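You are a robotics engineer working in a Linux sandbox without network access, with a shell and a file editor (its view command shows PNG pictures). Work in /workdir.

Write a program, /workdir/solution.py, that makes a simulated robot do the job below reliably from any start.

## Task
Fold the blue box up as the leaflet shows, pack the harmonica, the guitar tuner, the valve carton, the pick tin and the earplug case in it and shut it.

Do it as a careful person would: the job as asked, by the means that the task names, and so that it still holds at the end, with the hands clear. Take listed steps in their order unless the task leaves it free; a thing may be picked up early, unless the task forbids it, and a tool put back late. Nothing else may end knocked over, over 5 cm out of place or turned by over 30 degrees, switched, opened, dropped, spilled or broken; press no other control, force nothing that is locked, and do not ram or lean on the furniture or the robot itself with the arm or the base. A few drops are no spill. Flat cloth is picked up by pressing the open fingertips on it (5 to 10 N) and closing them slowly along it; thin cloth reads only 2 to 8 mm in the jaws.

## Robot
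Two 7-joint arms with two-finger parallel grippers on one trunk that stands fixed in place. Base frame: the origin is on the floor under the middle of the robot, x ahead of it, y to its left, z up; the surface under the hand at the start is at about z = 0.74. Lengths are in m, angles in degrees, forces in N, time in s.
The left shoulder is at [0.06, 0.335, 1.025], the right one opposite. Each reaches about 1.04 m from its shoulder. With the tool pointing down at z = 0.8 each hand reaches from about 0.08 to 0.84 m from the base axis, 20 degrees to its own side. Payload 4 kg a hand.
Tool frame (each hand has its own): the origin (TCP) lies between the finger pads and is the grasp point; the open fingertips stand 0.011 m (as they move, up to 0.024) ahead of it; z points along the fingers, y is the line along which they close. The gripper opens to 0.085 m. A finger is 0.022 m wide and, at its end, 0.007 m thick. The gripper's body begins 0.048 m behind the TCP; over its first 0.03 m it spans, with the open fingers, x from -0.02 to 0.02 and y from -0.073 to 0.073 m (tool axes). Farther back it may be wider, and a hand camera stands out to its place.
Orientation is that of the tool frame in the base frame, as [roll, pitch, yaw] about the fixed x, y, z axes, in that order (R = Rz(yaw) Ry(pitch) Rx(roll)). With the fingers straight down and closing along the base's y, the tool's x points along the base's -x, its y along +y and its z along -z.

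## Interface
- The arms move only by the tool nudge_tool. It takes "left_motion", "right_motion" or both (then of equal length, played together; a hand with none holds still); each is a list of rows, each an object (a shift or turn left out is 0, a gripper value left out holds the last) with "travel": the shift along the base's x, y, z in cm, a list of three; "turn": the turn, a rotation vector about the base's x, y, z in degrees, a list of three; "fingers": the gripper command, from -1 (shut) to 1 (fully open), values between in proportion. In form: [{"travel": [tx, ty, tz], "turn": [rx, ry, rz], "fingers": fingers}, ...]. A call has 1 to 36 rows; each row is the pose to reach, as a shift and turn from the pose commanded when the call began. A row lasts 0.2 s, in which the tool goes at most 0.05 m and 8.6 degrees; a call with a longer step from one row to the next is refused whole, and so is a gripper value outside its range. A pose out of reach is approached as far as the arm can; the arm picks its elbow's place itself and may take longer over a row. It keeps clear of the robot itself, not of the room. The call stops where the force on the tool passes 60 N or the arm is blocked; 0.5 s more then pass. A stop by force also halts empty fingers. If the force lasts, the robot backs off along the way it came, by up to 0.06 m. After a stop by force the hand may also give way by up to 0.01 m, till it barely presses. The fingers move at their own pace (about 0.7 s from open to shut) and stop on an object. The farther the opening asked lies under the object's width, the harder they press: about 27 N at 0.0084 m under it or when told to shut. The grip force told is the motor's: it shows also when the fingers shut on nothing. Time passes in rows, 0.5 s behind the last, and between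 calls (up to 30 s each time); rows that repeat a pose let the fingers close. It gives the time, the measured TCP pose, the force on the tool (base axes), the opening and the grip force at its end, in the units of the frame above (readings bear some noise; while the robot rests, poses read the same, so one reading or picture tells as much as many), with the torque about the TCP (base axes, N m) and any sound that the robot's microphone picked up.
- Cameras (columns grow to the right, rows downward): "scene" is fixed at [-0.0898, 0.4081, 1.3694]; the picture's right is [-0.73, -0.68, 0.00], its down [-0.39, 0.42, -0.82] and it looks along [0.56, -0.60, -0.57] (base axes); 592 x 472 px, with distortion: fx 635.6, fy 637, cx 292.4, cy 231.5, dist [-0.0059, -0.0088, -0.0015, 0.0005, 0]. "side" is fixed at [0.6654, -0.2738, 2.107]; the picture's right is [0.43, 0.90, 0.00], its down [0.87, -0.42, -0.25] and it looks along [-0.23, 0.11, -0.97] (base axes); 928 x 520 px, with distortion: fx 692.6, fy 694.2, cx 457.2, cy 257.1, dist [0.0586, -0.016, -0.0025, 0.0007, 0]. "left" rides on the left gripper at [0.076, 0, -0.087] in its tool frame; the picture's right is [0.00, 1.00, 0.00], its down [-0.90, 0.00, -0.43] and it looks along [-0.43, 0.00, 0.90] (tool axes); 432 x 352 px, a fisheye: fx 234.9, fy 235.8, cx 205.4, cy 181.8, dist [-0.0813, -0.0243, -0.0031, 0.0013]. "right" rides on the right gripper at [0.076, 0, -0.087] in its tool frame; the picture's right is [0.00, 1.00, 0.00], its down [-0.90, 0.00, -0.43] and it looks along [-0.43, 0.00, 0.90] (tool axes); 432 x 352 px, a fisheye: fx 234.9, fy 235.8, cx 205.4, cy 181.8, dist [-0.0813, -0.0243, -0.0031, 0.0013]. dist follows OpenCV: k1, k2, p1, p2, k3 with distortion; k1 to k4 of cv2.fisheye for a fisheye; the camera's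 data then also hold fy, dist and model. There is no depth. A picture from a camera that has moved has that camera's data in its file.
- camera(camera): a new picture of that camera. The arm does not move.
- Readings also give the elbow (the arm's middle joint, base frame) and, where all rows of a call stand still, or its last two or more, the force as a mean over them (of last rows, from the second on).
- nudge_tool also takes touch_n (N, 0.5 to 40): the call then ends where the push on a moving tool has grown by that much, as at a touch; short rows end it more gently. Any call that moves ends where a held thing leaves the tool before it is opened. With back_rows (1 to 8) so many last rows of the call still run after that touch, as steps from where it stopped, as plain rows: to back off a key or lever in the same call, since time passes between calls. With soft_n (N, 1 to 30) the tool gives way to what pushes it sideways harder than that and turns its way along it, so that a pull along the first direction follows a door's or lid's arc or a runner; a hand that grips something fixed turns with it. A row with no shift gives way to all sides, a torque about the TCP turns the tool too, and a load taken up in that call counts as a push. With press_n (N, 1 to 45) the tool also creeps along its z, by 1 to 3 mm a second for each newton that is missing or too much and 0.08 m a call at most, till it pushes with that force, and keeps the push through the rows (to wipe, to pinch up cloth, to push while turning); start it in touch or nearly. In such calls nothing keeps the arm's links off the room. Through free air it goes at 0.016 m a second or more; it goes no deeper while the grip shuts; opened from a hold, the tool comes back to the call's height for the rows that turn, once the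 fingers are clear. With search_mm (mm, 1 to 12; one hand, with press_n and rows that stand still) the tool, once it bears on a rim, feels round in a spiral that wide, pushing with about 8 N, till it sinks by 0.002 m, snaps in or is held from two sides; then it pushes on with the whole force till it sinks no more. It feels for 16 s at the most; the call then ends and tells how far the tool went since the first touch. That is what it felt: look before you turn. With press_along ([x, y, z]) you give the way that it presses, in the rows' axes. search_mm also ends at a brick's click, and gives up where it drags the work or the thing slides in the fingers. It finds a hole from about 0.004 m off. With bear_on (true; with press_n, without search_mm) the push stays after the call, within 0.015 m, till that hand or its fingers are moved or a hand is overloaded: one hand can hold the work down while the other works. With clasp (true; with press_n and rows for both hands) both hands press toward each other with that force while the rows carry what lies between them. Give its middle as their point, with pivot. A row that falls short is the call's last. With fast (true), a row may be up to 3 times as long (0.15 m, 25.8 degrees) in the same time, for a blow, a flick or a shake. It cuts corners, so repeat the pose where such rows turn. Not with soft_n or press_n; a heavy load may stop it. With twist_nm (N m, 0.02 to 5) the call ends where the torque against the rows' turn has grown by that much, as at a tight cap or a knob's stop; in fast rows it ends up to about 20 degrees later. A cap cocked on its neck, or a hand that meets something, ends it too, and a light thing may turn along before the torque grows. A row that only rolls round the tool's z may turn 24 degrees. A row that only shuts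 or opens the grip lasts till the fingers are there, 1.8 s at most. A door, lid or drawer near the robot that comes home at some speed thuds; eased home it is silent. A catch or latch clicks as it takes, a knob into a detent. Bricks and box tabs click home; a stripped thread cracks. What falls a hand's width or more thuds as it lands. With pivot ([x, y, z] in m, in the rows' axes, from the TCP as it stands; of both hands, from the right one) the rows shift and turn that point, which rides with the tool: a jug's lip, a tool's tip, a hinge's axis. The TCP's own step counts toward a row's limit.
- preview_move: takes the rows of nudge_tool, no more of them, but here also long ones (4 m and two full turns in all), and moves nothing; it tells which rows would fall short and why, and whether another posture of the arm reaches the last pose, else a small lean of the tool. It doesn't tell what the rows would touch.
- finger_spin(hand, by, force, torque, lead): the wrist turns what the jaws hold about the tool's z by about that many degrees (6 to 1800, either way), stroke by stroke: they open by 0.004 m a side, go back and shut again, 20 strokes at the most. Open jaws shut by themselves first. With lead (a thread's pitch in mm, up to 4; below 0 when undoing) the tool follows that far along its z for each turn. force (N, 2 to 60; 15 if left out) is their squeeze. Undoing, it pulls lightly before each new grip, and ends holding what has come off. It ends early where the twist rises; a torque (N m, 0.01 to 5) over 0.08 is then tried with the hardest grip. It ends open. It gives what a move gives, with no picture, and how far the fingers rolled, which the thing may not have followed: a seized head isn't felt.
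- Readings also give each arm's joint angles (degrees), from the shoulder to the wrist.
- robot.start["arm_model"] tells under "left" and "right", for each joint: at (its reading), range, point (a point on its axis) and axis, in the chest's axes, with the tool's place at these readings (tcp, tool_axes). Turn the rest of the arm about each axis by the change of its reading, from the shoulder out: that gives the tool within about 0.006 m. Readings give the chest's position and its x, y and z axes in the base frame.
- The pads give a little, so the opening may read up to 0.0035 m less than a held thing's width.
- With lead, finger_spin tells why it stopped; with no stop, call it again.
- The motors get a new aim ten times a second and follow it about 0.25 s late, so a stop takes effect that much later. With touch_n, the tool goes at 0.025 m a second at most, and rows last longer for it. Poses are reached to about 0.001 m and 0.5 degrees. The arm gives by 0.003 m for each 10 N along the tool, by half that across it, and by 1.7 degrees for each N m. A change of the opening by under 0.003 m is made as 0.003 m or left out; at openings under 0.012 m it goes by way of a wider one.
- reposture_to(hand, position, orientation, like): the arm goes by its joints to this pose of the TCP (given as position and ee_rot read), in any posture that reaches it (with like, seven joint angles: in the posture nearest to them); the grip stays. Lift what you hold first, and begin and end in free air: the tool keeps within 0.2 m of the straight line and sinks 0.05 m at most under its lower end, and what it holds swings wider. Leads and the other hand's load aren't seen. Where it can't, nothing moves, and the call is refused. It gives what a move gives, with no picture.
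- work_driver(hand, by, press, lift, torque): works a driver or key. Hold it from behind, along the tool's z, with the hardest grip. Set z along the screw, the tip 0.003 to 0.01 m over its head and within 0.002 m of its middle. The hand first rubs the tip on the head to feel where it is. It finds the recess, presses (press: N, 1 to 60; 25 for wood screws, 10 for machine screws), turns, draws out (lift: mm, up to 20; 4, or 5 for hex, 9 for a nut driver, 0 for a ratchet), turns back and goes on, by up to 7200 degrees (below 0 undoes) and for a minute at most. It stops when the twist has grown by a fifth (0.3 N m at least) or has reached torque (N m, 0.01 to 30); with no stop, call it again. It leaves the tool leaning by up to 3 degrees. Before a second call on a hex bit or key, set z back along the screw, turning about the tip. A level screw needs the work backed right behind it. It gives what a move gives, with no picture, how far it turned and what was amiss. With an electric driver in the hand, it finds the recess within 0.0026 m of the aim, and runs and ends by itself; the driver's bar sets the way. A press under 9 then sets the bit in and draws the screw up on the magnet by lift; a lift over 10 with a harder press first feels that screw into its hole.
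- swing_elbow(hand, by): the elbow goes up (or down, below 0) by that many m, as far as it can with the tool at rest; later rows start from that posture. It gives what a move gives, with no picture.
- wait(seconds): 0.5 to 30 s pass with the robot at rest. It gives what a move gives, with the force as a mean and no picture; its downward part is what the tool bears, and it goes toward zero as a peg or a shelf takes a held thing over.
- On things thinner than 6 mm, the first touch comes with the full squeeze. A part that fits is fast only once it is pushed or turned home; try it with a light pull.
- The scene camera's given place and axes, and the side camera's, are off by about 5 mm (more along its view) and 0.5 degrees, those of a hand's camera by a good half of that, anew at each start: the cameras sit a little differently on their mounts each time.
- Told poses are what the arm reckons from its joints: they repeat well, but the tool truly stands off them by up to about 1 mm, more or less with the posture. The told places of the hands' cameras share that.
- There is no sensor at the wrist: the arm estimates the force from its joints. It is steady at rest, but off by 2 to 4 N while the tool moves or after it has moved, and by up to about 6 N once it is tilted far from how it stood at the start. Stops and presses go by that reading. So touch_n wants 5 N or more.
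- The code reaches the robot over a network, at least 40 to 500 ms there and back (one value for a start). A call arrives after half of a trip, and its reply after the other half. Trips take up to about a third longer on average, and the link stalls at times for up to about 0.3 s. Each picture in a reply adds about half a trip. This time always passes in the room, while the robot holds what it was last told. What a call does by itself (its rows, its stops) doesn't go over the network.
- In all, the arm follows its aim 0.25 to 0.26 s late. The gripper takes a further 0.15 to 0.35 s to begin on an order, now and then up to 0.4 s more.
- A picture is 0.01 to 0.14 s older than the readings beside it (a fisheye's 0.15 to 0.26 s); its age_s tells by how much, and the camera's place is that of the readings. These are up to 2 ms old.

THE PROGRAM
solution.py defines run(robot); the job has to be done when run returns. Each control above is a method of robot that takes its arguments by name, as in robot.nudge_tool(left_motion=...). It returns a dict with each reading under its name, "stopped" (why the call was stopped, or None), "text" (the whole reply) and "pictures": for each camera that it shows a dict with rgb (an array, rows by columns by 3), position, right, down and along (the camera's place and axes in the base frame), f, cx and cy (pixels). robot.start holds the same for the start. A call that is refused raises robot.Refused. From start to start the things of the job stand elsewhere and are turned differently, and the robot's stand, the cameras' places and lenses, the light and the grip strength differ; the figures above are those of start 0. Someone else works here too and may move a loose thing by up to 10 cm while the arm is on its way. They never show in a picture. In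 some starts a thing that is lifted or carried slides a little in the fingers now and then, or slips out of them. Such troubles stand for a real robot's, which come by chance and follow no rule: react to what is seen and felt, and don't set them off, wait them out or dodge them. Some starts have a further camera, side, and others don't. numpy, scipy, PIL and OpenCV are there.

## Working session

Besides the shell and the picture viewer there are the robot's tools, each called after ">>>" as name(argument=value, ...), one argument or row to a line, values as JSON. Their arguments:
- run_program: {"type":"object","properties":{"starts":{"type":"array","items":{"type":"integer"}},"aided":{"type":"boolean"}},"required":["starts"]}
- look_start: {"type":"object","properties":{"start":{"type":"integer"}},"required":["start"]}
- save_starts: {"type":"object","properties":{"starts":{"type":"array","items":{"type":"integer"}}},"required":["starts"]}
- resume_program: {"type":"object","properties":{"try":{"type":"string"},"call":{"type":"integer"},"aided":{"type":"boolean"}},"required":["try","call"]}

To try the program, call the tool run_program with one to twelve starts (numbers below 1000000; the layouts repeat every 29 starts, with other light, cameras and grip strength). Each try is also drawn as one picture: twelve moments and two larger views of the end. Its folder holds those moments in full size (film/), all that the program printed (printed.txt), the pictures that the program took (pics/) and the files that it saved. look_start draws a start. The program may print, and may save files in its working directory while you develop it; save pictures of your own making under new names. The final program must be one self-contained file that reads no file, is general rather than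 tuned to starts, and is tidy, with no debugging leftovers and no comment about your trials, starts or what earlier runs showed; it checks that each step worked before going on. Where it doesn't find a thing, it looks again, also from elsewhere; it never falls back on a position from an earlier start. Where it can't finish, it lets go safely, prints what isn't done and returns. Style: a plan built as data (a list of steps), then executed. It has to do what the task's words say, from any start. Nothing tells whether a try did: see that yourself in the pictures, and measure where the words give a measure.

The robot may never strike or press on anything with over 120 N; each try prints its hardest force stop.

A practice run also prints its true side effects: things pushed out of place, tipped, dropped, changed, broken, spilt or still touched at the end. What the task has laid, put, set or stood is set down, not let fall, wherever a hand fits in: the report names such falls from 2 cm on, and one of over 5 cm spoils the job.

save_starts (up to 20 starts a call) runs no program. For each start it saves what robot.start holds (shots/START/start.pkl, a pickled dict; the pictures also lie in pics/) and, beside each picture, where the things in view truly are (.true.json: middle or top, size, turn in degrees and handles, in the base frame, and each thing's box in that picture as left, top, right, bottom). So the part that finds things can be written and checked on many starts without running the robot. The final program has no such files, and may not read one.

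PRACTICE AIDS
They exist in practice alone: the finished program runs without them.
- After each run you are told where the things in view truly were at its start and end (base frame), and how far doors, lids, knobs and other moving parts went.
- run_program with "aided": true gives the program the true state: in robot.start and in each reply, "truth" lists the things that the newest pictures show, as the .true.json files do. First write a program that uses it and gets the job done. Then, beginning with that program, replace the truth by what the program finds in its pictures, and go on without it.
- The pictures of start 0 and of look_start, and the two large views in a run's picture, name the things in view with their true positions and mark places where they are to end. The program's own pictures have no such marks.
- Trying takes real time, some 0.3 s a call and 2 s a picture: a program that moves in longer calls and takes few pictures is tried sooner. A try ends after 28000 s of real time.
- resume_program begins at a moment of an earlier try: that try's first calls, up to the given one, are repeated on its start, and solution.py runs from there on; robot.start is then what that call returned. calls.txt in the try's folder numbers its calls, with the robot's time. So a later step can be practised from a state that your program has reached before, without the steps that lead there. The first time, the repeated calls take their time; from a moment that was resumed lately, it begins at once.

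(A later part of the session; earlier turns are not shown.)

```bash
cd /workdir; ls; ls w; wc -l w/m*.py; cat solution.py; cat w/full.py; cat w/dev.py
```

```text
pics
runs
shots
solution.py
start0
w
__pycache__
a.png
b.png
blank.npy
built.py
c.png
cam.py
close_ok.py
d.png
dev.py
fitk.py
fitk2.py
full.py
lay.py
lg.py
lg2.py
lib.py
logs
m1_rig.py
m2_vision.py
m3_things.py
m4_job.py
m5_fold.py
m6_pack.py
m7_plan.py
mont.py
o2.py
orth.py
p.sh
pl.sh
q.py
rec.py
sm.sh
states
stub.py
sub.py
swv.py
t1.py
t10.py
t11.py
t12.py
t13.py
t14.py
t2.py
t3.py
t4.py
t5.py
t6.py
t7.py
t8.py
t9.py
tr.py
tr.sh
vt.py
  309 w/m1_rig.py
  323 w/m2_vision.py
   84 w/m3_things.py
  214 w/m4_job.py
  238 w/m5_fold.py
  116 w/m6_pack.py
   95 w/m7_plan.py
   15 w/mont.py
 1394 total
import sys; sys.path.insert(0,'/workdir/w')
import full
def run(robot): full.run(robot)
"""runs the plan with logging against the truth; resumable after any step"""
import sys,os,builtins,traceback; sys.path.insert(0,'/workdir/w')
from dev import *
import dev
SHORT={'near side':'ns','far side':'fs','near back ear':'nbe','far back ear':'fbe','near front ear':'nfe','far front ear':'ffe','front wall':'fw','wall top':'wt','inner wall':'iw','near wing':'nw','far wing':'fwg','flap':'flap','back wall':'bw','lid':'lid'}
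def tname(n):
    n=n.replace('near','right').replace('far','left').replace('wing','lid wing')
    return 'blue box '+{'flap':'tuck flap'}.get(n,n)
def run(robot,stop=None,hook=None):
    out=open('log.txt','w'); real=builtins.print
    def log(*a,**k): k.pop('flush',0); real(*a,file=out,flush=True,**k)
    dev.print=log; M.print=log
    s,j,label=begin(robot); s.verbose=True; s.skip=()
    first=0 if label is None else label+1
    inspect=M.Job.inspect
    def logged(self,*a):
        try: inspect(self,*a)
        finally:
            txt=''
            if 'blue box' in s.T:
                t=s.true_frame(); e=t.local(self.box.origin); txt=f"err({e[0]:.1f},{e[1]:.1f},{M.wrap(self.box.yaw-t.yaw):.1f})"
            def tr(n):
                c=[v for k,v in s.T.items() if k==tname(n) or n=='flap' and 'flap' in k]
                return f"/{c[0]['now']:.0f}" if c else ''
            log(f"## box({self.box.origin[0]:.0f},{self.box.origin[1]:.0f},{self.box.yaw%360:.0f}) {txt} out",*[f"{v.outline_error(self.box,self.angles):.2f}" for v in self.views],*[f"{SHORT[n]}{a:.0f}{tr(n)}" for n,a in self.angles.items()])
    M.Job.inspect=logged
    view=M.Rig.view
    def seen(self,hand):
        v=view(self,hand); a=self.arms[hand]
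        if hand=='left' and 15<a.opening<70:
            for n in M.THINGS:
                t=s.T.get(n)
                if t and n in s.fresh:
                    d=(np.array(t['centre'])*1000-a.tip)@a.axes
                    if np.linalg.norm(d)<60: log('## held',n,d,'tilt',t['tilt'],'w%.1f'%a.opening)
        return v
    M.Rig.view=seen
    sight=M.Job.sight
    def sighted(self,view,thing,around,reach):
        sc,f=sight(self,view,thing,around,reach); n=[k for k in M.THINGS if M.THINGS[k].colour is thing.colour and sorted(M.THINGS[k].size)==sorted(thing.size)]
        t=s.T.get(n[0]) if n else None
        log(f'## see{reach} {sc:.2f}',f.local(np.array(t['centre'])*1000)[:2].round().astype(int) if t else f.origin)
        return sc,f
    M.Job.sight=sighted
    if not isinstance(j.packed,dict): j.packed={n:M.vec(*j.box.world(M.vec(*M.PLACES[n][0],20)),25) for n in list(M.PLACES)[:first-22]}
    if not hasattr(j.rig,'wall'):
        j.rig.wall=M.table_end(j.obstacles,j.box)
        for a in j.arms.values(): a.chest=M.vec(0,0,1.0247)
    if hook: hook(s,j,log)
    try:
        for k,step in list(enumerate(M.PLAN))[first:]:
            log(f"-- {k} {step.what}")
            act=step.action
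            def action(job,*a,act=act):
                try: act(job,*a)
                except M.Failed as e: log('!! Failed:',e); raise
            step.action=action
            f=M.carry_out(j,step)
            v,j.views=j.views,[]; s.mark(k); j.views=v
            if f: real('NOT DONE',k,step.what,f); return
            if stop is not None and k>=stop: break
        real('done t=%.0f wall=%.0f'%(s.last['t'],time.time()-s.t0))
    except Exception as e:
        log(traceback.format_exc()); real('EXC',k,step.what,repr(e)[:200])
"""development harness: builds the program from its parts, logs, saves and restores state"""
import pickle, os, sys, time, types, glob, numpy as np
np.set_printoptions(precision=1,suppress=True,linewidth=200)
def build():
    src=''.join(open(f).read() for f in sorted(glob.glob('/workdir/w/m[0-9]_*.py')))
    m=types.ModuleType('M'); sys.modules['M']=m; exec(compile(src,'/workdir/w/built.py','exec'),m.__dict__)
    open('/workdir/w/built.py','w').write(src); return m
M=build()
def key(o): return '/workdir/w/states/%.1f_%s.pkl'%(o['t'],'_'.join('%.1f'%x for x in o['left_joint angles'][:3]+o['right_joint angles'][:3]))
def nearest(o):
    v=lambda f:np.array([float(x) for x in os.path.basename(f)[:-4].split('_')])
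    want=v(key(o)); fs=glob.glob('/workdir/w/states/*.pkl'); d=[np.abs((v(f)-want)*[.1,1,1,1,1,1,1]).sum() for f in fs]
    if min(d)>1.0: print('STATE MISMATCH',min(d))
    return fs[int(np.argmin(d))]
class Spy:
    def __init__(s,robot):
        s.r=robot; s.start=robot.start; s.Refused=robot.Refused; s.n=0; s.T={}; s.fresh=set(); s.job=None; s.last=robot.start; s.log=[]; s.verbose=True; s.skip=(); s.note(robot.start); s.t0=time.time()
    def note(s,o):
        t=o.get('truth')
        if t is None: return
        s.fresh=set()
        for x in t: s.T[x['name']]=x; s.fresh.add(x['name'])
    def ang(s,skip=()):
        return ' '.join(f"{''.join(w[0] for w in n[9:].split()) if len(n[9:].split())>1 else n[9:]}={t['now']:.0f}" for n,t in sorted(s.T.items()) if n.startswith('blue box') and 'now' in t and n in s.fresh and abs(t['now'])>0.6 and not any(k in n for k in s.skip))
    def __getattr__(s,name):
        def f(**kw):
            o=getattr(s.r,name)(**kw); s.n+=1; s.note(o); j=s.job
            if 'left_position' in o: s.last=o
            if name!='camera' and 'left_position' in o and j is not None and j.box is not None:
                hs=[h for h in M.HANDS if h+'_motion' in kw]
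                txt=''
                for h in hs:
                    a=j.arms[h]; a.read(o)
                    txt+=f" {h[0].upper()}{j.tip(h)} F{np.round(j.force(h)).astype(int)}"+(f" w{a.opening:.1f}" if a.opening>0.5 else '')
                b=s.T.get('blue box')
                if b and 'blue box' in s.fresh: txt+=f" box{j.box.local(np.array(b['centre'])*1000)[:2]}{M.wrap(b['yaw']-j.box.yaw):.0f}"+(f"/tilt{b['tilt']}" if b['tilt'] else '')
                if name=='swing_elbow': txt+=' SWING'
                if (name=='swing_elbow' or 'right' in hs) and o['right_elbow'][1]*1000<j.rig.wall+110: txt+=f" ROOM{o['right_elbow'][1]*1000-j.rig.wall:.0f}"
                extra=[l[:110] for l in o['text'].split('\n') if l and not l.startswith(('stops so far','hardest press','t:','left_','right_','chest','left joints','right joints'))]
                if s.verbose or extra: print(f"{s.n}",txt,s.ang(),*extra,flush=True)
                s.log.append((name,kw,{k:v for k,v in o.items() if k not in('pictures','text')},{h:(j.arms[h].aim_tcp,j.arms[h].aim_axes) for h in M.HANDS}))
            return o
        return f
    def true_frame(s):
        b=s.T['blue box']; c=np.array(b['centre'])*1000; yaw=b['yaw']
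        A=[];B=[]
        for n,p in (('back wall',(0,81.6)),('front wall',(0,-81.6)),('left side',(-96.6,0)),('right side',(96.6,0))):
            if 'blue box '+n in s.fresh: A.append(p); B.append(np.array(s.T['blue box '+n]['pivot'][:2])*1000)
        if len(A)>=3:
            A=np.array(A+[(0,0)]);B=np.array(B+[c[:2]]);a=A-A.mean(0);b=B-B.mean(0)
            y=np.degrees(np.arctan2((a[:,0]*b[:,1]-a[:,1]*b[:,0]).sum(),(a*b).sum())); yaw=np.clip(M.wrap(y-yaw),-.5,.5)+yaw
            c[:2]=B.mean(0)-M.turn(M.Z,yaw)[:2,:2]@A.mean(0)
        return M.Frame([c[0],c[1],740.],yaw)
    def mark(s,label):
        j=s.job; j.rig.robot=None
        pickle.dump((j,s.n,label),open(key(s.last),'wb')); j.rig.robot=s
        print(f"== {label}: call {s.n} t={s.last['t']:.0f} wall={time.time()-s.t0:.0f}",s.ang(),flush=True)
        pickle.dump(s.log,open('log.pkl','wb'))
def begin(robot):
    s=Spy(robot)
    if robot.start['t']>0:
        j,s.n,label=pickle.load(open(nearest(robot.start),'rb')); j.rig.robot=s; print('resumed after',label)
        st=pickle.load(open('/workdir/shots/1/start.pkl','rb'))
        for h,a in j.arms.items():
            if not hasattr(a,'model'): a.model=st['arm_model'][h]
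    else:
        j=M.Job(s); label=None
    s.job=j
    return s,j,label
```

```bash
cd /workdir/w; cat m1_rig.py m2_vision.py
```

```text
"""Folds a roll-end mailer box from its flat blank, packs five things in it and shuts it.

Lengths are in mm and angles in degrees. The box frame has its origin on the table under
the middle of the box's floor, x toward the near side wall, y toward the lid and z up.
"""
import cv2
import numpy as np
from scipy.optimize import least_squares
from scipy.spatial.transform import Rotation

LEFT, RIGHT = "left", "right"
HANDS = (LEFT, RIGHT)
OTHER = {LEFT: RIGHT, RIGHT: LEFT}
X, Y, Z = np.eye(3)


class Failed(Exception):
    """A step could not be done."""


def vec(*values):
    return np.array(values, float)


def unit(v):
    return np.asarray(v, float) / np.linalg.norm(v)


def sin(degrees):
    return np.sin(np.radians(degrees))


def cos(degrees):
    return np.cos(np.radians(degrees))


def wrap(degrees, period=360.0):
    return (degrees + period / 2) % period - period / 2


def turn(axis, degrees):
    return Rotation.from_rotvec(unit(axis) * np.radians(degrees)).as_matrix()


def rotvec(matrix):
    return Rotation.from_matrix(matrix).as_rotvec(degrees=True)


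def from_rotvec(degrees):
    return Rotation.from_rotvec(degrees, degrees=True).as_matrix()


def upright(x_axis, lean=(0, 0)):
    """Tool axes for fingers that point down, the wrist leaning by the given (x, y) degrees."""
    x_axis = unit(x_axis)
    axes = np.column_stack([x_axis, np.cross(-Z, x_axis), -Z])
    return from_rotvec(np.cross(Z, vec(lean[0], lean[1], 0))) @ axes


def heading_and_lean(axes):
    """The inverse of upright."""
    up = -axes[:, 2]
    lean = up[:2] / max(np.linalg.norm(up[:2]), 1e-9) * np.degrees(np.arccos(np.clip(up[2], -1, 1)))
    x_axis = from_rotvec(-np.cross(Z, vec(*lean, 0))) @ axes[:, 0]
    return np.degrees(np.arctan2(x_axis[1], x_axis[0])), lean


class Frame:
    """A place and heading on the table."""

    def __init__(self, origin, yaw):
        self.origin, self.yaw, self.axes = vec(*origin), float(yaw), turn(Z, yaw)

    def world(self, points):
        return np.asarray(points, float) @ self.axes.T + self.origin

    def local(self, points):
        return (np.asarray(points, float) - self.origin) @ self.axes

    def moved(self, shift, yaw=0.0):
        return Frame(self.world(vec(shift[0], shift[1], 0)), self.yaw + yaw)


# ---------------------------------------------------------------------------- the robot

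FULL_OPENING = 85.0
FINGER_HALF_WIDTH = 11.0
FINGER_THICKNESS = 7.0
TIP_TO_WRIST = 333.0
CAMERA_FROM_TIP = vec(76, 0, -111)
EASY_REACH = (256.0, 708.0)  # from the shoulder to the wrist
FULL_REACH = (249.0, 725.0)
ELBOW_ROOM = 110.0
JOINT_GIVE = vec(1.07, 1.07, 1.07, 1.07, 1.5, 1.5, 1.5)  # mrad for each N m
SLACK_ROLL = {LEFT: -15.0, RIGHT: 18.0}  # the tool's heading, against the arm's, with the last joint centred


def tip_ahead(opening):
    """How far the fingertips stand ahead of the TCP."""
    return np.sqrt(57.5 ** 2 - (opening / 2 - 5.6) ** 2) - 33.0


class Arm:
    """One arm's commanded pose, last readings and kinematics, in the base frame."""

    def __init__(self, name, start):
        self.name = name
        self.model, self.chest = start["arm_model"][name], vec(*start["chest position"])
        self.shoulder = (self.chest + self.model["point"][1]) * 1000
        self.read(start)
        self.aim_tcp, self.aim_axes, self.aim_opening = self.tcp, self.axes, min(self.opening, FULL_OPENING)

    def read(self, reply):
        self.tcp = vec(*reply[self.name + "_position"]) * 1000
        self.axes = Rotation.from_euler("xyz", reply[self.name + "_ee_rot"], degrees=True).as_matrix()
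        self.force = vec(*reply[self.name + "_force"])
        self.opening = reply[self.name + "_grip_width"] * 1000
        self.joints = vec(*reply[self.name + "_joint angles"])
        self.elbow = vec(*reply[self.name + "_elbow"]) * 1000

    @property
    def tip(self):
        return self.tcp + self.axes[:, 2] * tip_ahead(self.opening)

    @property
    def aim_tip(self):
        return self.aim_tcp + self.aim_axes[:, 2] * tip_ahead(self.aim_opening)

    def finger_balls(self):
        """Balls (x, y, z, radius) that cover the fingers."""
        half, ahead = self.opening / 2, tip_ahead(self.opening)
        links = ((half + 3, ahead - 6, 14), (half + 5, ahead - 22, 17), (half + 14, ahead - 42, 21),
                 (half / 2 + 36, -35, 22), (half / 4 + 50, -54, 20), (25, -55, 32))
        return [vec(*self.tcp + self.axes @ (0, side * y, z), radius) for side in (1, -1) for y, z, radius in links]

    def balls(self):
        """Balls that cover the arm from the fingertips to the elbow."""
        body = ((0, -90, 58), (76, -100, 40), (0, -145, 65), (0, -200, 75), (0, -255, 80))
        forearm = np.linspace(self.tip - self.axes[:, 2] * TIP_TO_WRIST, self.elbow, 7)
        return (self.finger_balls() + [vec(*self.tcp + self.axes @ (x, 0, z), radius) for x, z, radius in body]
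                + [vec(*point, 85) for point in forearm])

    def chain(self, joints):
        """At these joint angles: the elbow's place, and how each joint shifts (in m) and turns the tool."""
        points, axes = np.vstack([self.model["point"], self.model["tcp"]]), np.array(self.model["axis"], float)
        for k, angle in enumerate(joints - self.model["at"]):
            spin = turn(axes[k], angle)
            points[k + 1:] = points[k] + (points[k + 1:] - points[k]) @ spin.T
            axes[k + 1:] = axes[k + 1:] @ spin.T
        return (self.chest + points[3]) * 1000, np.cross(axes, points[-1] - points[:-1]), axes

    def give(self, force):
        """How far the fingertip yields to a force on it, in the arm's present posture."""
        levers, along = self.chain(self.joints)[1], self.axes[:, 2]
        return levers.T @ (JOINT_GIVE * (levers @ force)) + 0.11 * force + 0.2 * along * (along @ force)

    def elbow_path(self, rows):
        """Where the elbow will be after each row, since the arm turns its joints no more than it must."""
        joints, tcp, axes, path = self.joints, self.aim_tcp, self.aim_axes, []
        for new_tcp, new_axes, _ in rows:
            change = np.concatenate([(new_tcp - tcp) / 1000, np.radians(rotvec(new_axes @ axes.T))])
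            joints = joints + np.degrees(change @ np.linalg.pinv(np.hstack(self.chain(joints)[1:]), 0.02))
            tcp, axes = new_tcp, new_axes
            path.append(self.chain(joints)[0])

    def elbow_out(self):
        """How far the elbow stands to the right of the upright plane through shoulder and wrist."""
        out = self.tip - self.axes[:, 2] * TIP_TO_WRIST - self.shoulder
        return (self.elbow - self.shoulder) @ unit(np.cross(out, Z))

    def stretch(self, tips, axes):
        """The distance from the shoulder to the wrist."""
        return np.linalg.norm(tips - axes[:, 2] * TIP_TO_WRIST - self.shoulder, axis=-1)

    def overreach(self, tips, axes, reach=EASY_REACH):
        """By how much the wrist would be too far from the shoulder, or too near, at the worst of the points."""
        stretches = self.stretch(tips, axes)
        return np.max(np.abs(stretches - np.clip(stretches, *reach)))

    def slack_heading(self, tip, axes):
        out = tip - axes[:, 2] * TIP_TO_WRIST - self.shoulder
        return np.degrees(np.arctan2(out[1], out[0])) + SLACK_ROLL[self.name]

    def roll(self, tip, axes):
        """About how far the last joint stands off the middle of its range."""
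        return wrap(heading_and_lean(axes)[0] - self.slack_heading(tip, axes))

    def within_reach(self, tips, axes, about=None, reach=EASY_REACH):
        """The given tool axes, tilted (about an axis, if one is given) no more than the wrist needs at these points."""
        if not self.overreach(tips, axes, reach):
            return axes
        about = np.cross(Z, np.atleast_2d(tips).mean(axis=0) - self.shoulder) if about is None else about
        return min((turn(about, sign * angle) @ axes for angle in range(0, 41) for sign in (1, -1)),
                   key=lambda option: self.overreach(tips, option, reach))

    def viewpoint(self, target, x_axis, height):
        """The pose from which the hand's camera sees the target clear of the fingers, from that far above."""
        about = np.cross(Z, target - self.shoulder)
        for angle in range(0, -61, -2):
            axes = turn(about, angle) @ upright(x_axis)
            tip = target + axes @ (vec(0.2 * height, 0, -height) - CAMERA_FROM_TIP)
            if self.stretch(tip, axes) < EASY_REACH[1] - 15:
                break
        return tip, self.within_reach(tip, axes)

    def halfway(self, first, second):
        """The pose between two others by which the last joint keeps off its stop."""
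        lean = (heading_and_lean(first[1])[1] + heading_and_lean(second[1])[1]) / 2
        a, b = (self.slack_heading(*pose) + self.roll(*pose) for pose in (first, second))
        tip, middle = (first[0] + second[0]) / 2, (a + b) / 2
        return tip, self.within_reach(tip, upright(vec(cos(middle), sin(middle), 0), lean))


class Rig:
    """Moves the fingertips along paths. A waypoint is (tip, tool axes, opening); None keeps a value."""

    def __init__(self, robot):
        self.robot = robot
        self.arms = {name: Arm(name, robot.start) for name in HANDS}
        self.mounts = {name: np.zeros(7) for name in HANDS}
        self.sounds = []
        self.wall = self.arms[RIGHT].elbow[1] - ELBOW_ROOM - 25  # the y of the wall on the right, until it has been seen

    def call(self, control, **arguments):
        reply = getattr(self.robot, control)(**arguments)
        if LEFT + "_position" in reply:
            for arm in self.arms.values():
                arm.read(reply)
        self.sounds += [line for line in reply["text"].splitlines() if line.startswith("heard")]
        return reply

    def wait(self, seconds):
        self.call("wait", seconds=seconds)

    def view(self, hand):
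        """A picture from that hand's camera, once the arm has come to rest."""
        self.wait(0.5)
        picture = self.robot.camera(camera=hand)["pictures"][hand]
        return View(picture, self.mounts[hand], self.arms[hand].finger_balls() + self.arms[OTHER[hand]].balls())

    def reposture(self, hand, tip, axes, like):
        arm = self.arms[hand]
        tcp = tip - axes[:, 2] * tip_ahead(arm.aim_opening)
        self.call("reposture_to", hand=hand, position=(tcp / 1000).tolist(), like=list(like),
                  orientation=Rotation.from_matrix(axes).as_euler("xyz", degrees=True).tolist())
        arm.aim_tcp, arm.aim_axes = arm.tcp, arm.axes

    def rows(self, hand, path, step):
        arm = self.arms[hand]
        tcp, axes, opening = arm.aim_tcp, arm.aim_axes, arm.aim_opening
        rows = []
        for waypoint in path:
            tip, new_axes, new_opening = (list(waypoint) + [None, None])[:3]
            opening = opening if new_opening is None else new_opening
            ahead = tip_ahead(opening)
            start = tcp + axes[:, 2] * ahead
            tip = start if tip is None else tip
            new_axes = arm.within_reach(tip, axes if new_axes is None else new_axes, reach=FULL_REACH)
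            spin = rotvec(new_axes @ axes.T)
            length = np.linalg.norm(tip - start) + np.radians(np.linalg.norm(spin)) * ahead
            count = max(1, int(np.ceil(max(length / step, np.linalg.norm(spin) / 8.0))))
            for part in np.arange(1, count + 1) / count:
                row_axes = from_rotvec(spin * part) @ axes
                rows.append((start + (tip - start) * part - row_axes[:, 2] * ahead, row_axes, opening))
            tcp, axes = rows[-1][:2]
        return rows

    def rows_clear_of_wall(self, rows):
        """Swings the right elbow up if these rows would bring it near the wall. Returns how many to play next."""
        arm = self.arms[RIGHT]

        def too_near():
            return np.flatnonzero(arm.elbow_path(rows)[:, 1] < self.wall + ELBOW_ROOM)
        near = too_near()
        if len(near) and arm.elbow_out() > 40:
            self.call("swing_elbow", hand=RIGHT, by=0.2)
            near = too_near()
        return max(near[0], 2) if len(near) else len(rows)

    def move(self, paths, step=45.0, **options):
        """Plays the hands' paths together. Returns why the motion stopped early, or None."""
        rows = {hand: self.rows(hand, path, step) for hand, path in paths.items()}
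        count, first = max(map(len, rows.values())), 0
        while first < count:
            parts = {hand: [r[min(k, len(r) - 1)] for k in range(first, min(first + 36, count))]
                     for hand, r in rows.items()}
            length = self.rows_clear_of_wall(parts[RIGHT]) if RIGHT in parts else 36
            parts, first = {hand: part[:length] for hand, part in parts.items()}, first + length
            motions = {hand + "_motion": [self.row(self.arms[hand], *row) for row in part]
                       for hand, part in parts.items()}
            reply = self.call("nudge_tool", **motions, **options)
            stopped = reply["stopped"] or ("out of reach" if "out of reach" in reply["text"] else None)
            for hand, part in parts.items():
                arm = self.arms[hand]
                arm.aim_tcp, arm.aim_axes, arm.aim_opening = part[-1]
            if stopped:
                for hand, arm in self.arms.items():
                    if reply["stopped"] or hand + " hand out of reach" in reply["text"]:
                        arm.aim_tcp, arm.aim_axes = arm.tcp, arm.axes
                return stopped
        return None

    @staticmethod
    def row(arm, tcp, axes, opening):
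        return {"travel": ((tcp - arm.aim_tcp) / 10).tolist(),
                "turn": rotvec(axes @ arm.aim_axes.T).tolist(),
                "fingers": float(np.clip(2 * opening / FULL_OPENING - 1, -1, 1))}



# ---------------------------------------------------------------------------- the box as a model

TABLE = 740.0
BOARD = 3.2


class Panel:
    """One panel of the blank. Its outline and crease are given as they lie in the flat blank."""

    def __init__(self, parent, hinge, out, corners):
        self.parent, self.hinge, self.out = parent, vec(*hinge, BOARD / 2), vec(*out, 0)
        self.corners = vec(*corners)
        ends = np.roll(self.corners, -1, axis=0)
        self.outline = np.vstack([np.linspace(a, b, int(np.linalg.norm(b - a) // 14) + 1, endpoint=False)
                                  for a, b in zip(self.corners, ends)])

    def on_crease(self, points):
        return np.abs((points - self.hinge[:2]) @ self.out[:2]) < (0.01 if self.parent else 0)

    def holds(self, points):
        """Which of the flat points lie within the outline, which is convex."""
        sides = np.roll(self.corners, -1, axis=0) - self.corners
        offsets = points[:, None] - self.corners
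        turns = sides[:, 0] * offsets[..., 1] - sides[:, 1] * offsets[..., 0]
        return (turns > 0).all(axis=1) | (turns < 0).all(axis=1)


def mirrored(half):
< truncated lines 340-350 >
...[(92, 134.8), (92, 288)])),
        "flap": Panel("lid", (0, 288), (0, 1), mirrored([(87, 288), (75, 332.5)]))}
    for name, sx in (("near", 1), ("far", -1)):
        def at(*corners):
            return [(sx * x, y) for x, y in corners]
        side = name + " side"
        panels[side] = Panel("floor", (sx * 96.6, 0), (sx, 0), at((96.6, -78.2), (149.6, -78.2), (149.6, 78.2), (96.6, 78.2)))
        for end, sy in (("front", -1), ("back", 1)):
            ear = [(x, sy * y) for x, y in ((99.8, 78.2), (148, 78.2), (148, 119), (138.5, 137), (99.8, 137))]
            panels[f"{name} {end} ear"] = Panel(side, (0, sy * 78.2), (0, sy), at(*ear))
        panels[name + " wing"] = Panel("lid", (sx * 92, 0), (sx, 0), at(
            (92, 141), (101, 145), (113, 155), (125, 170), (137, 190), (137, 263), (92, 279)))
    return panels


PANELS = blank_panels()
SLOTS = vec(*[[(sx * x, y, BOARD) for x, y in ((35, -77), (71.5, -77), (71.5, -72.4), (35, -72.4))] for sx in (1, -1)])


def cut_edges(name):
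    """Which stretches of a panel's outline are cut, and show brown, and not creased."""
    starts = PANELS[name].outline
    ends = np.roll(starts, -1, axis=0)
    creases = [panel for other, panel in PANELS.items() if name in (other, panel.parent)]
    return ~np.any([panel.on_crease(starts) & panel.on_crease(ends) for panel in creases], axis=0)


CUT = {name: cut_edges(name) for name in PANELS}


def place_panels(frame, angles):
    """Each panel's rotation and shift from the flat blank into the base frame."""
    places = {}
    for name, panel in PANELS.items():
        axes, shift = places.get(panel.parent, (frame.axes, frame.origin))
        if angles.get(name):
            fold = turn(np.cross(panel.out, Z), angles[name])
            axes, shift = axes @ fold, shift + axes @ (panel.hinge - fold @ panel.hinge)
        places[name] = axes, shift
    return places


# ---------------------------------------------------------------------------- seeing

MOUNT_DOUBT = vec(3, 3, 3, 0.3, 0.3, 0.3, 0.5)
WOOD = (0.15, -0.35)  # log(red / green) and log(blue / green) of the table top


def ramp(values, zero, one):
    return np.clip((values - zero) / (one - zero), 0, 1).astype(np.float32)


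class View:
    """A hand camera's picture.

    The mount holds what the camera's told place is off by (shift, turn), and how far blur moves edges.
    The blockers are balls (x, y, z, radius) that cover the robot's own arms.
    """

    def __init__(self, picture, mount, blockers):
        self.rgb = np.asarray(picture["rgb"], np.float32)
        self.lens = {key: picture[key] for key in ("f", "fy", "cx", "cy", "dist")}
        self.told = vec(*picture["position"]) * 1000, np.column_stack([picture[k] for k in ("right", "down", "along")])
        self.mount = mount
        reds, blues = self.rgb[..., 0], self.rgb[..., 2]
        self.blue = np.clip(((blues - reds) / (blues + reds + 12) - 0.03) / 0.36 + 0.5, 0, 1)
        self.clear = self.unblocked(blockers)
        self.logs = np.log(self.rgb + 8)
        redness, blueness = self.logs[..., 0] - self.logs[..., 1], self.logs[..., 2] - self.logs[..., 1]
        warm = self.clear & (abs(reds - 165) < 75) & (np.hypot(redness - WOOD[0], blueness - WOOD[1]) < 0.15)
        wood = (np.median(redness[warm]), np.median(blueness[warm])) if warm.sum() > 2000 else WOOD
        self.hue = np.float32(redness - wood[0]), np.float32(blueness - wood[1])
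        self.wood = self.near_hue(0, 0, 0.15) * ramp(reds, 85, 115)
        self.bare = np.maximum(self.near_hue(0, 0, 0.17) * ramp(reds, 25, 45), ramp(reds, 215, 240))

    def near_hue(self, redness, blueness, spread):
        return ramp(np.hypot(self.hue[0] - redness, self.hue[1] - blueness), 1.3 * spread, 0.7 * spread)

    def place(self):
        position, axes = self.told
        return position + axes @ self.mount[:3], axes @ from_rotvec(self.mount[3:6])

    def spread(self, angle):
        return angle * np.polyval(list(self.lens["dist"])[::-1] + [1.0], angle ** 2)

    def project(self, points):
        position, axes = self.place()
        local = (points - position) @ axes
        off = np.maximum(np.hypot(local[..., 0], local[..., 1]), 1e-9)
        scale = self.spread(np.minimum(np.arctan2(off, local[..., 2]), 1.3)) / off
        lens = self.lens
        return local[..., :2] * scale[..., None] * (lens["f"], lens["fy"]) + (lens["cx"], lens["cy"])

    def unblocked(self, blockers):
        lens, (position, axes) = self.lens, self.place()
        rows, columns = np.indices(self.blue.shape)
        flat = np.dstack([(columns - lens["cx"]) / lens["f"], (rows - lens["cy"]) / lens["fy"]])
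        off = np.maximum(np.linalg.norm(flat, axis=2), 1e-9)
        angle = np.interp(off, self.spread(np.linspace(0, 1.3, 99)), np.linspace(0, 1.3, 99))
        rays = np.dstack([flat * (np.sin(angle) / off)[..., None], np.cos(angle)]) @ axes.T
        clear = (angle < 1.08) & (rows > 1) & (columns > 1) & (rows < rows.max() - 1) & (columns < columns.max() - 1)
        for ball in blockers:
            toward_ball = ball[:3] - position
            clear &= rays @ toward_ball < np.sqrt(max(toward_ball @ toward_ball - ball[3] ** 2, 1.0))
        return clear

    def ignore(self, balls):
        self.clear &= self.unblocked(balls)

    def sample(self, image, points):
        """The image's values at points of the room, and whether each point is in sight."""
        pixels = self.project(points).astype(np.float32)
        return (cv2.remap(image, pixels, None, cv2.INTER_LINEAR),
                cv2.remap(self.clear.astype(np.uint8), pixels, None, cv2.INTER_NEAREST) > 0)

    def rims(self, frame, angles):
        """The stretches of each panel's cut edges that this camera sees."""
        eye, places, seen = self.place()[0], place_panels(frame, angles), {}
        for name, (axes, shift) in places.items():
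            starts = PANELS[name].outline
            ends = np.roll(starts, -1, axis=0)
            middles, outward = (starts + ends) / 2, (ends - starts) @ [[0, -1], [1, 0]]
            outward *= np.sign(np.sum(outward * (middles - starts.mean(axis=0)), axis=1))[:, None]
            facing = np.sum(outward * (((eye - shift) @ axes)[:2] - middles), axis=1) > 0
            rolled_in = name.endswith("front ear") and angles.get("wall top", 0) > 60
            index = np.flatnonzero(CUT[name] & facing & (not rolled_in))
            points = np.column_stack([middles[index], np.full(len(index), BOARD / 2)]) @ axes.T + shift
            for other, (other_axes, other_shift) in places.items():
                if other != name and len(index):
                    near, far = (eye - other_shift) @ other_axes, (points - other_shift) @ other_axes
                    face = BOARD if near[2] > BOARD / 2 else 0.0
                    with np.errstate(all="ignore"):
                        part = (face - near[2]) / (far[:, 2] - near[2])
                        hidden = (part > 0) & (part < 1) & PANELS[other].holds((near + part[:, None] * (far - near))[:, :2])
                    index, points = index[~hidden], points[~hidden]
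            seen[name] = index
        return seen

    def drawn(self, frame, angles, rims=None, fine=3):
        """How blue each pixel would be if the box stood so."""
        rims = self.rims(frame, angles) if rims is None else rims
        canvas, eye, brown = np.zeros(np.multiply(self.blue.shape, fine), np.uint8), self.place()[0], []

        def pixels(points):
            return np.rint(((self.project(points) + 0.5) * fine - 0.5) * 16).astype(np.int32)
        for name, (axes, shift) in place_panels(frame, angles).items():
            flat = PANELS[name].outline @ axes[:, :2].T + shift
            faces = pixels(np.stack([flat, flat + axes[:, 2] * BOARD]))
            ends = np.roll(faces, -1, axis=1)
            edges = np.stack([faces[0], ends[0], ends[1], faces[1]], axis=1)
            for polygon in [faces[int((eye - shift) @ axes[:, 2] > BOARD / 2)], *edges[~CUT[name]]]:
                cv2.fillPoly(canvas, [polygon], 255, shift=4)
            brown += list(edges[rims[name]])
        if angles.get("front wall", 0) < 20:
            brown += list(pixels(frame.world(SLOTS)))
        for polygon in brown:
            cv2.fillPoly(canvas, [polygon], 0, shift=4)
        share = cv2.resize(canvas, self.blue.shape[::-1], interpolation=cv2.INTER_AREA).astype(np.float32) / 255
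        share = cv2.GaussianBlur(share, (0, 0), 0.9)
        return share / (share + np.float32(np.exp(self.mount[6])) * (1 - share))

    def misfit(self, frame, angles):
        return float(np.sum(np.square(self.drawn(frame, angles) - self.blue)[self.clear]))

    def outline_error(self, frame, angles):
        """The share of the pixels along the drawn outline that have the wrong colour."""
        drawn = self.drawn(frame, angles)
        band = self.clear & (cv2.morphologyEx(np.uint8(drawn > 0.5), cv2.MORPH_GRADIENT, np.ones((9, 9))) > 0)
        return float(np.abs(drawn - self.blue)[band].mean()) if band.sum() > 500 else 1.0


FINE = (4, 2, 1, 0.5, 0.5)  # blurs in pixels, for one round of a fit each
COARSE = (16, 12, 12, 8, 8, *FINE)


def fit_box(views, frame, angles, free=(), mounts=(), blurs=FINE):
    """Adjusts the box's place, the free creases' angles and the given mounts until drawing and pictures agree."""
    angles = dict(angles)
    steps = np.concatenate([vec(0.6, 0.6, 0.25), np.full(len(free), 1.0)] + [MOUNT_DOUBT / 3] * len(mounts))
    doubts = np.concatenate([vec(50, 50, 20), np.full(len(free), 5.0)] + [MOUNT_DOUBT] * len(mounts))
    values = np.concatenate([vec(*frame.origin[:2], frame.yaw), [angles.get(name, 0.0) for name in free], *mounts])
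    expected = np.where(np.arange(len(values)) < 3 + len(free), values, 0.0)

    def adopt(values):
        angles.update(zip(free, values[3:].tolist()))
        for k, mount in enumerate(mounts):
            mount[:] = values[3 + len(free) + 7 * k:][:7]
        return Frame((values[0], values[1], TABLE), values[2])

    for blur in blurs:
        normal, pull = np.diag(doubts ** -2), (expected - values) / doubts ** 2
        for view in views:
            rims = view.rims(adopt(values), angles)
            mask = view.clear.astype(np.float32)

            def gap(values):
                return cv2.GaussianBlur((view.drawn(adopt(values), angles, rims) - view.blue) * mask, (0, 0), blur)
            middle = gap(values)
            weight = (mask * 0.05 / (1 + np.square(middle / 0.3)) ** 2).ravel()
            slopes = np.zeros((len(values), middle.size), np.float32)
            for k, step in enumerate(np.diag(steps)):
                if k < 3 + len(free) or mounts[(k - 3 - len(free)) // 7] is view.mount:
                    slopes[k] = (gap(values + step) - gap(values - step)).ravel() / (2 * steps[k])
            normal += (slopes * weight) @ slopes.T
            pull -= slopes @ (weight * middle.ravel())
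        values = values + np.linalg.solve(normal, pull)
    return adopt(values), angles


def scan_creases(views, frame, guesses, names):
    """The angles that suit the pictures best, found by swinging the named creases from each first guess.

    The first two creases are also swung together.
    """
    def misfit(angles):
        return sum(view.misfit(frame, angles) for view in views)
    if len(names) > 1:
        pairs = [{**guesses[-1], names[0]: a, names[1]: b} for a in range(0, 97, 12) for b in range(0, 97, 12)]
        guesses = guesses + [min(pairs, key=misfit)]
    results = []
    for angles in guesses:
        for name in names[::-1]:
            angles = min([angles] + [{**angles, name: float(angle)} for angle in range(0, 121, 8)], key=misfit)
        results.append(angles)
    return min(results, key=misfit)


CELL = 4.0
GRID = np.dstack(np.meshgrid(np.arange(40, 1000, CELL), np.arange(-800, 600, CELL), [TABLE], indexing="ij"))


def search_box(views, angles, yaws):
    """The box's rough place: where its outline from above best covers what is blue on the table."""
    samples = [view.sample(view.blue, GRID) for view in views]
    blue = sum((2 * value - 1) * seen for value, seen in samples) / np.maximum(sum(seen for _, seen in samples), 1)
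    best, reach = (-np.inf, None), 95
    for yaw in yaws:
        shape = np.zeros((2 * reach + 1, 2 * reach + 1), np.float32)
        for name, (axes, shift) in place_panels(Frame((0, 0, 0), yaw), angles).items():
            corners = (PANELS[name].corners @ axes[:, :2].T + shift)[:, 1::-1] / CELL + reach
            cv2.fillPoly(shape, [np.rint(corners).astype(np.int32)], 1.0)
        shape = 2 * shape - cv2.dilate(shape, np.ones((13, 13)))
        scores = cv2.filter2D(blue.astype(np.float32), -1, shape, borderType=cv2.BORDER_CONSTANT)
        cell = np.unravel_index(np.argmax(scores), scores.shape)
        if scores[cell] > best[0]:
            best = scores[cell], Frame(GRID[cell], yaw)
    return best[1]


def map_table(views, frame):
    """For each cell of the grid, how far it is from being bare table (0 to 1). The flat blank counts as bare."""
    samples = [view.sample(view.wood, GRID) for view in views]
    wood = sum(value * seen for value, seen in samples) / np.maximum(sum(seen for _, seen in samples), 1)
    flat = frame.local(GRID).reshape(-1, 3)[:, :2]
    blank = np.any([panel.holds(flat) for panel in PANELS.values()], axis=0).reshape(wood.shape)
    bare = (wood > 0.4) | (cv2.dilate(np.uint8(blank), np.ones((7, 7))) > 0)
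    return cv2.GaussianBlur(cv2.morphologyEx(np.float32(~bare), cv2.MORPH_OPEN, np.ones((5, 5))), (0, 0), 1.0)


def table_end(obstacles, frame):
    """The y at which the bare table ends on the robot's right, where the wall stands."""
    row, column = np.rint((frame.world(Y * 200) - GRID[0, 0])[:2] / CELL).astype(int)
    covered = obstacles[row - 25:row + 26, :column].mean(axis=0) > 0.6
    return GRID[0, np.flatnonzero(covered).max(initial=0), 1]


def best_place(obstacles, zones, strain, present):
    """The place for the box that best keeps its zones (x0, x1, y0, y1, weight) on bare table and the strain low.

    The present place is kept if it is nearly as good.
    """
    spots = [np.dstack(np.meshgrid(np.arange(x0, x1 + 1, 6), np.arange(y0, y1 + 1, 6), [0])).reshape(-1, 3)
             for x0, x1, y0, y1, _ in zones]
    points, weights = np.vstack(spots), np.repeat([zone[4] for zone in zones], list(map(len, spots)))

    def cost(frame):
        cells = np.rint((frame.world(points) - GRID[0, 0])[:, :2] / CELL).astype(int)
        rows, columns = np.clip(cells, 0, np.subtract(obstacles.shape, 1)).T
        return obstacles[rows, columns] @ weights + strain(frame)
    best = min((Frame((x, y, TABLE), yaw) for x in range(320, 620, 15) for y in range(-360, 0, 15)
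                for yaw in range(168, 205, 6)), key=cost)
    best = min((best.moved((x, y), yaw) for x in range(-12, 13, 4) for y in range(-12, 13, 4) for yaw in (-3, 0, 3)), key=cost)
    return present if cost(present) < cost(best) + 0.8 else best
```

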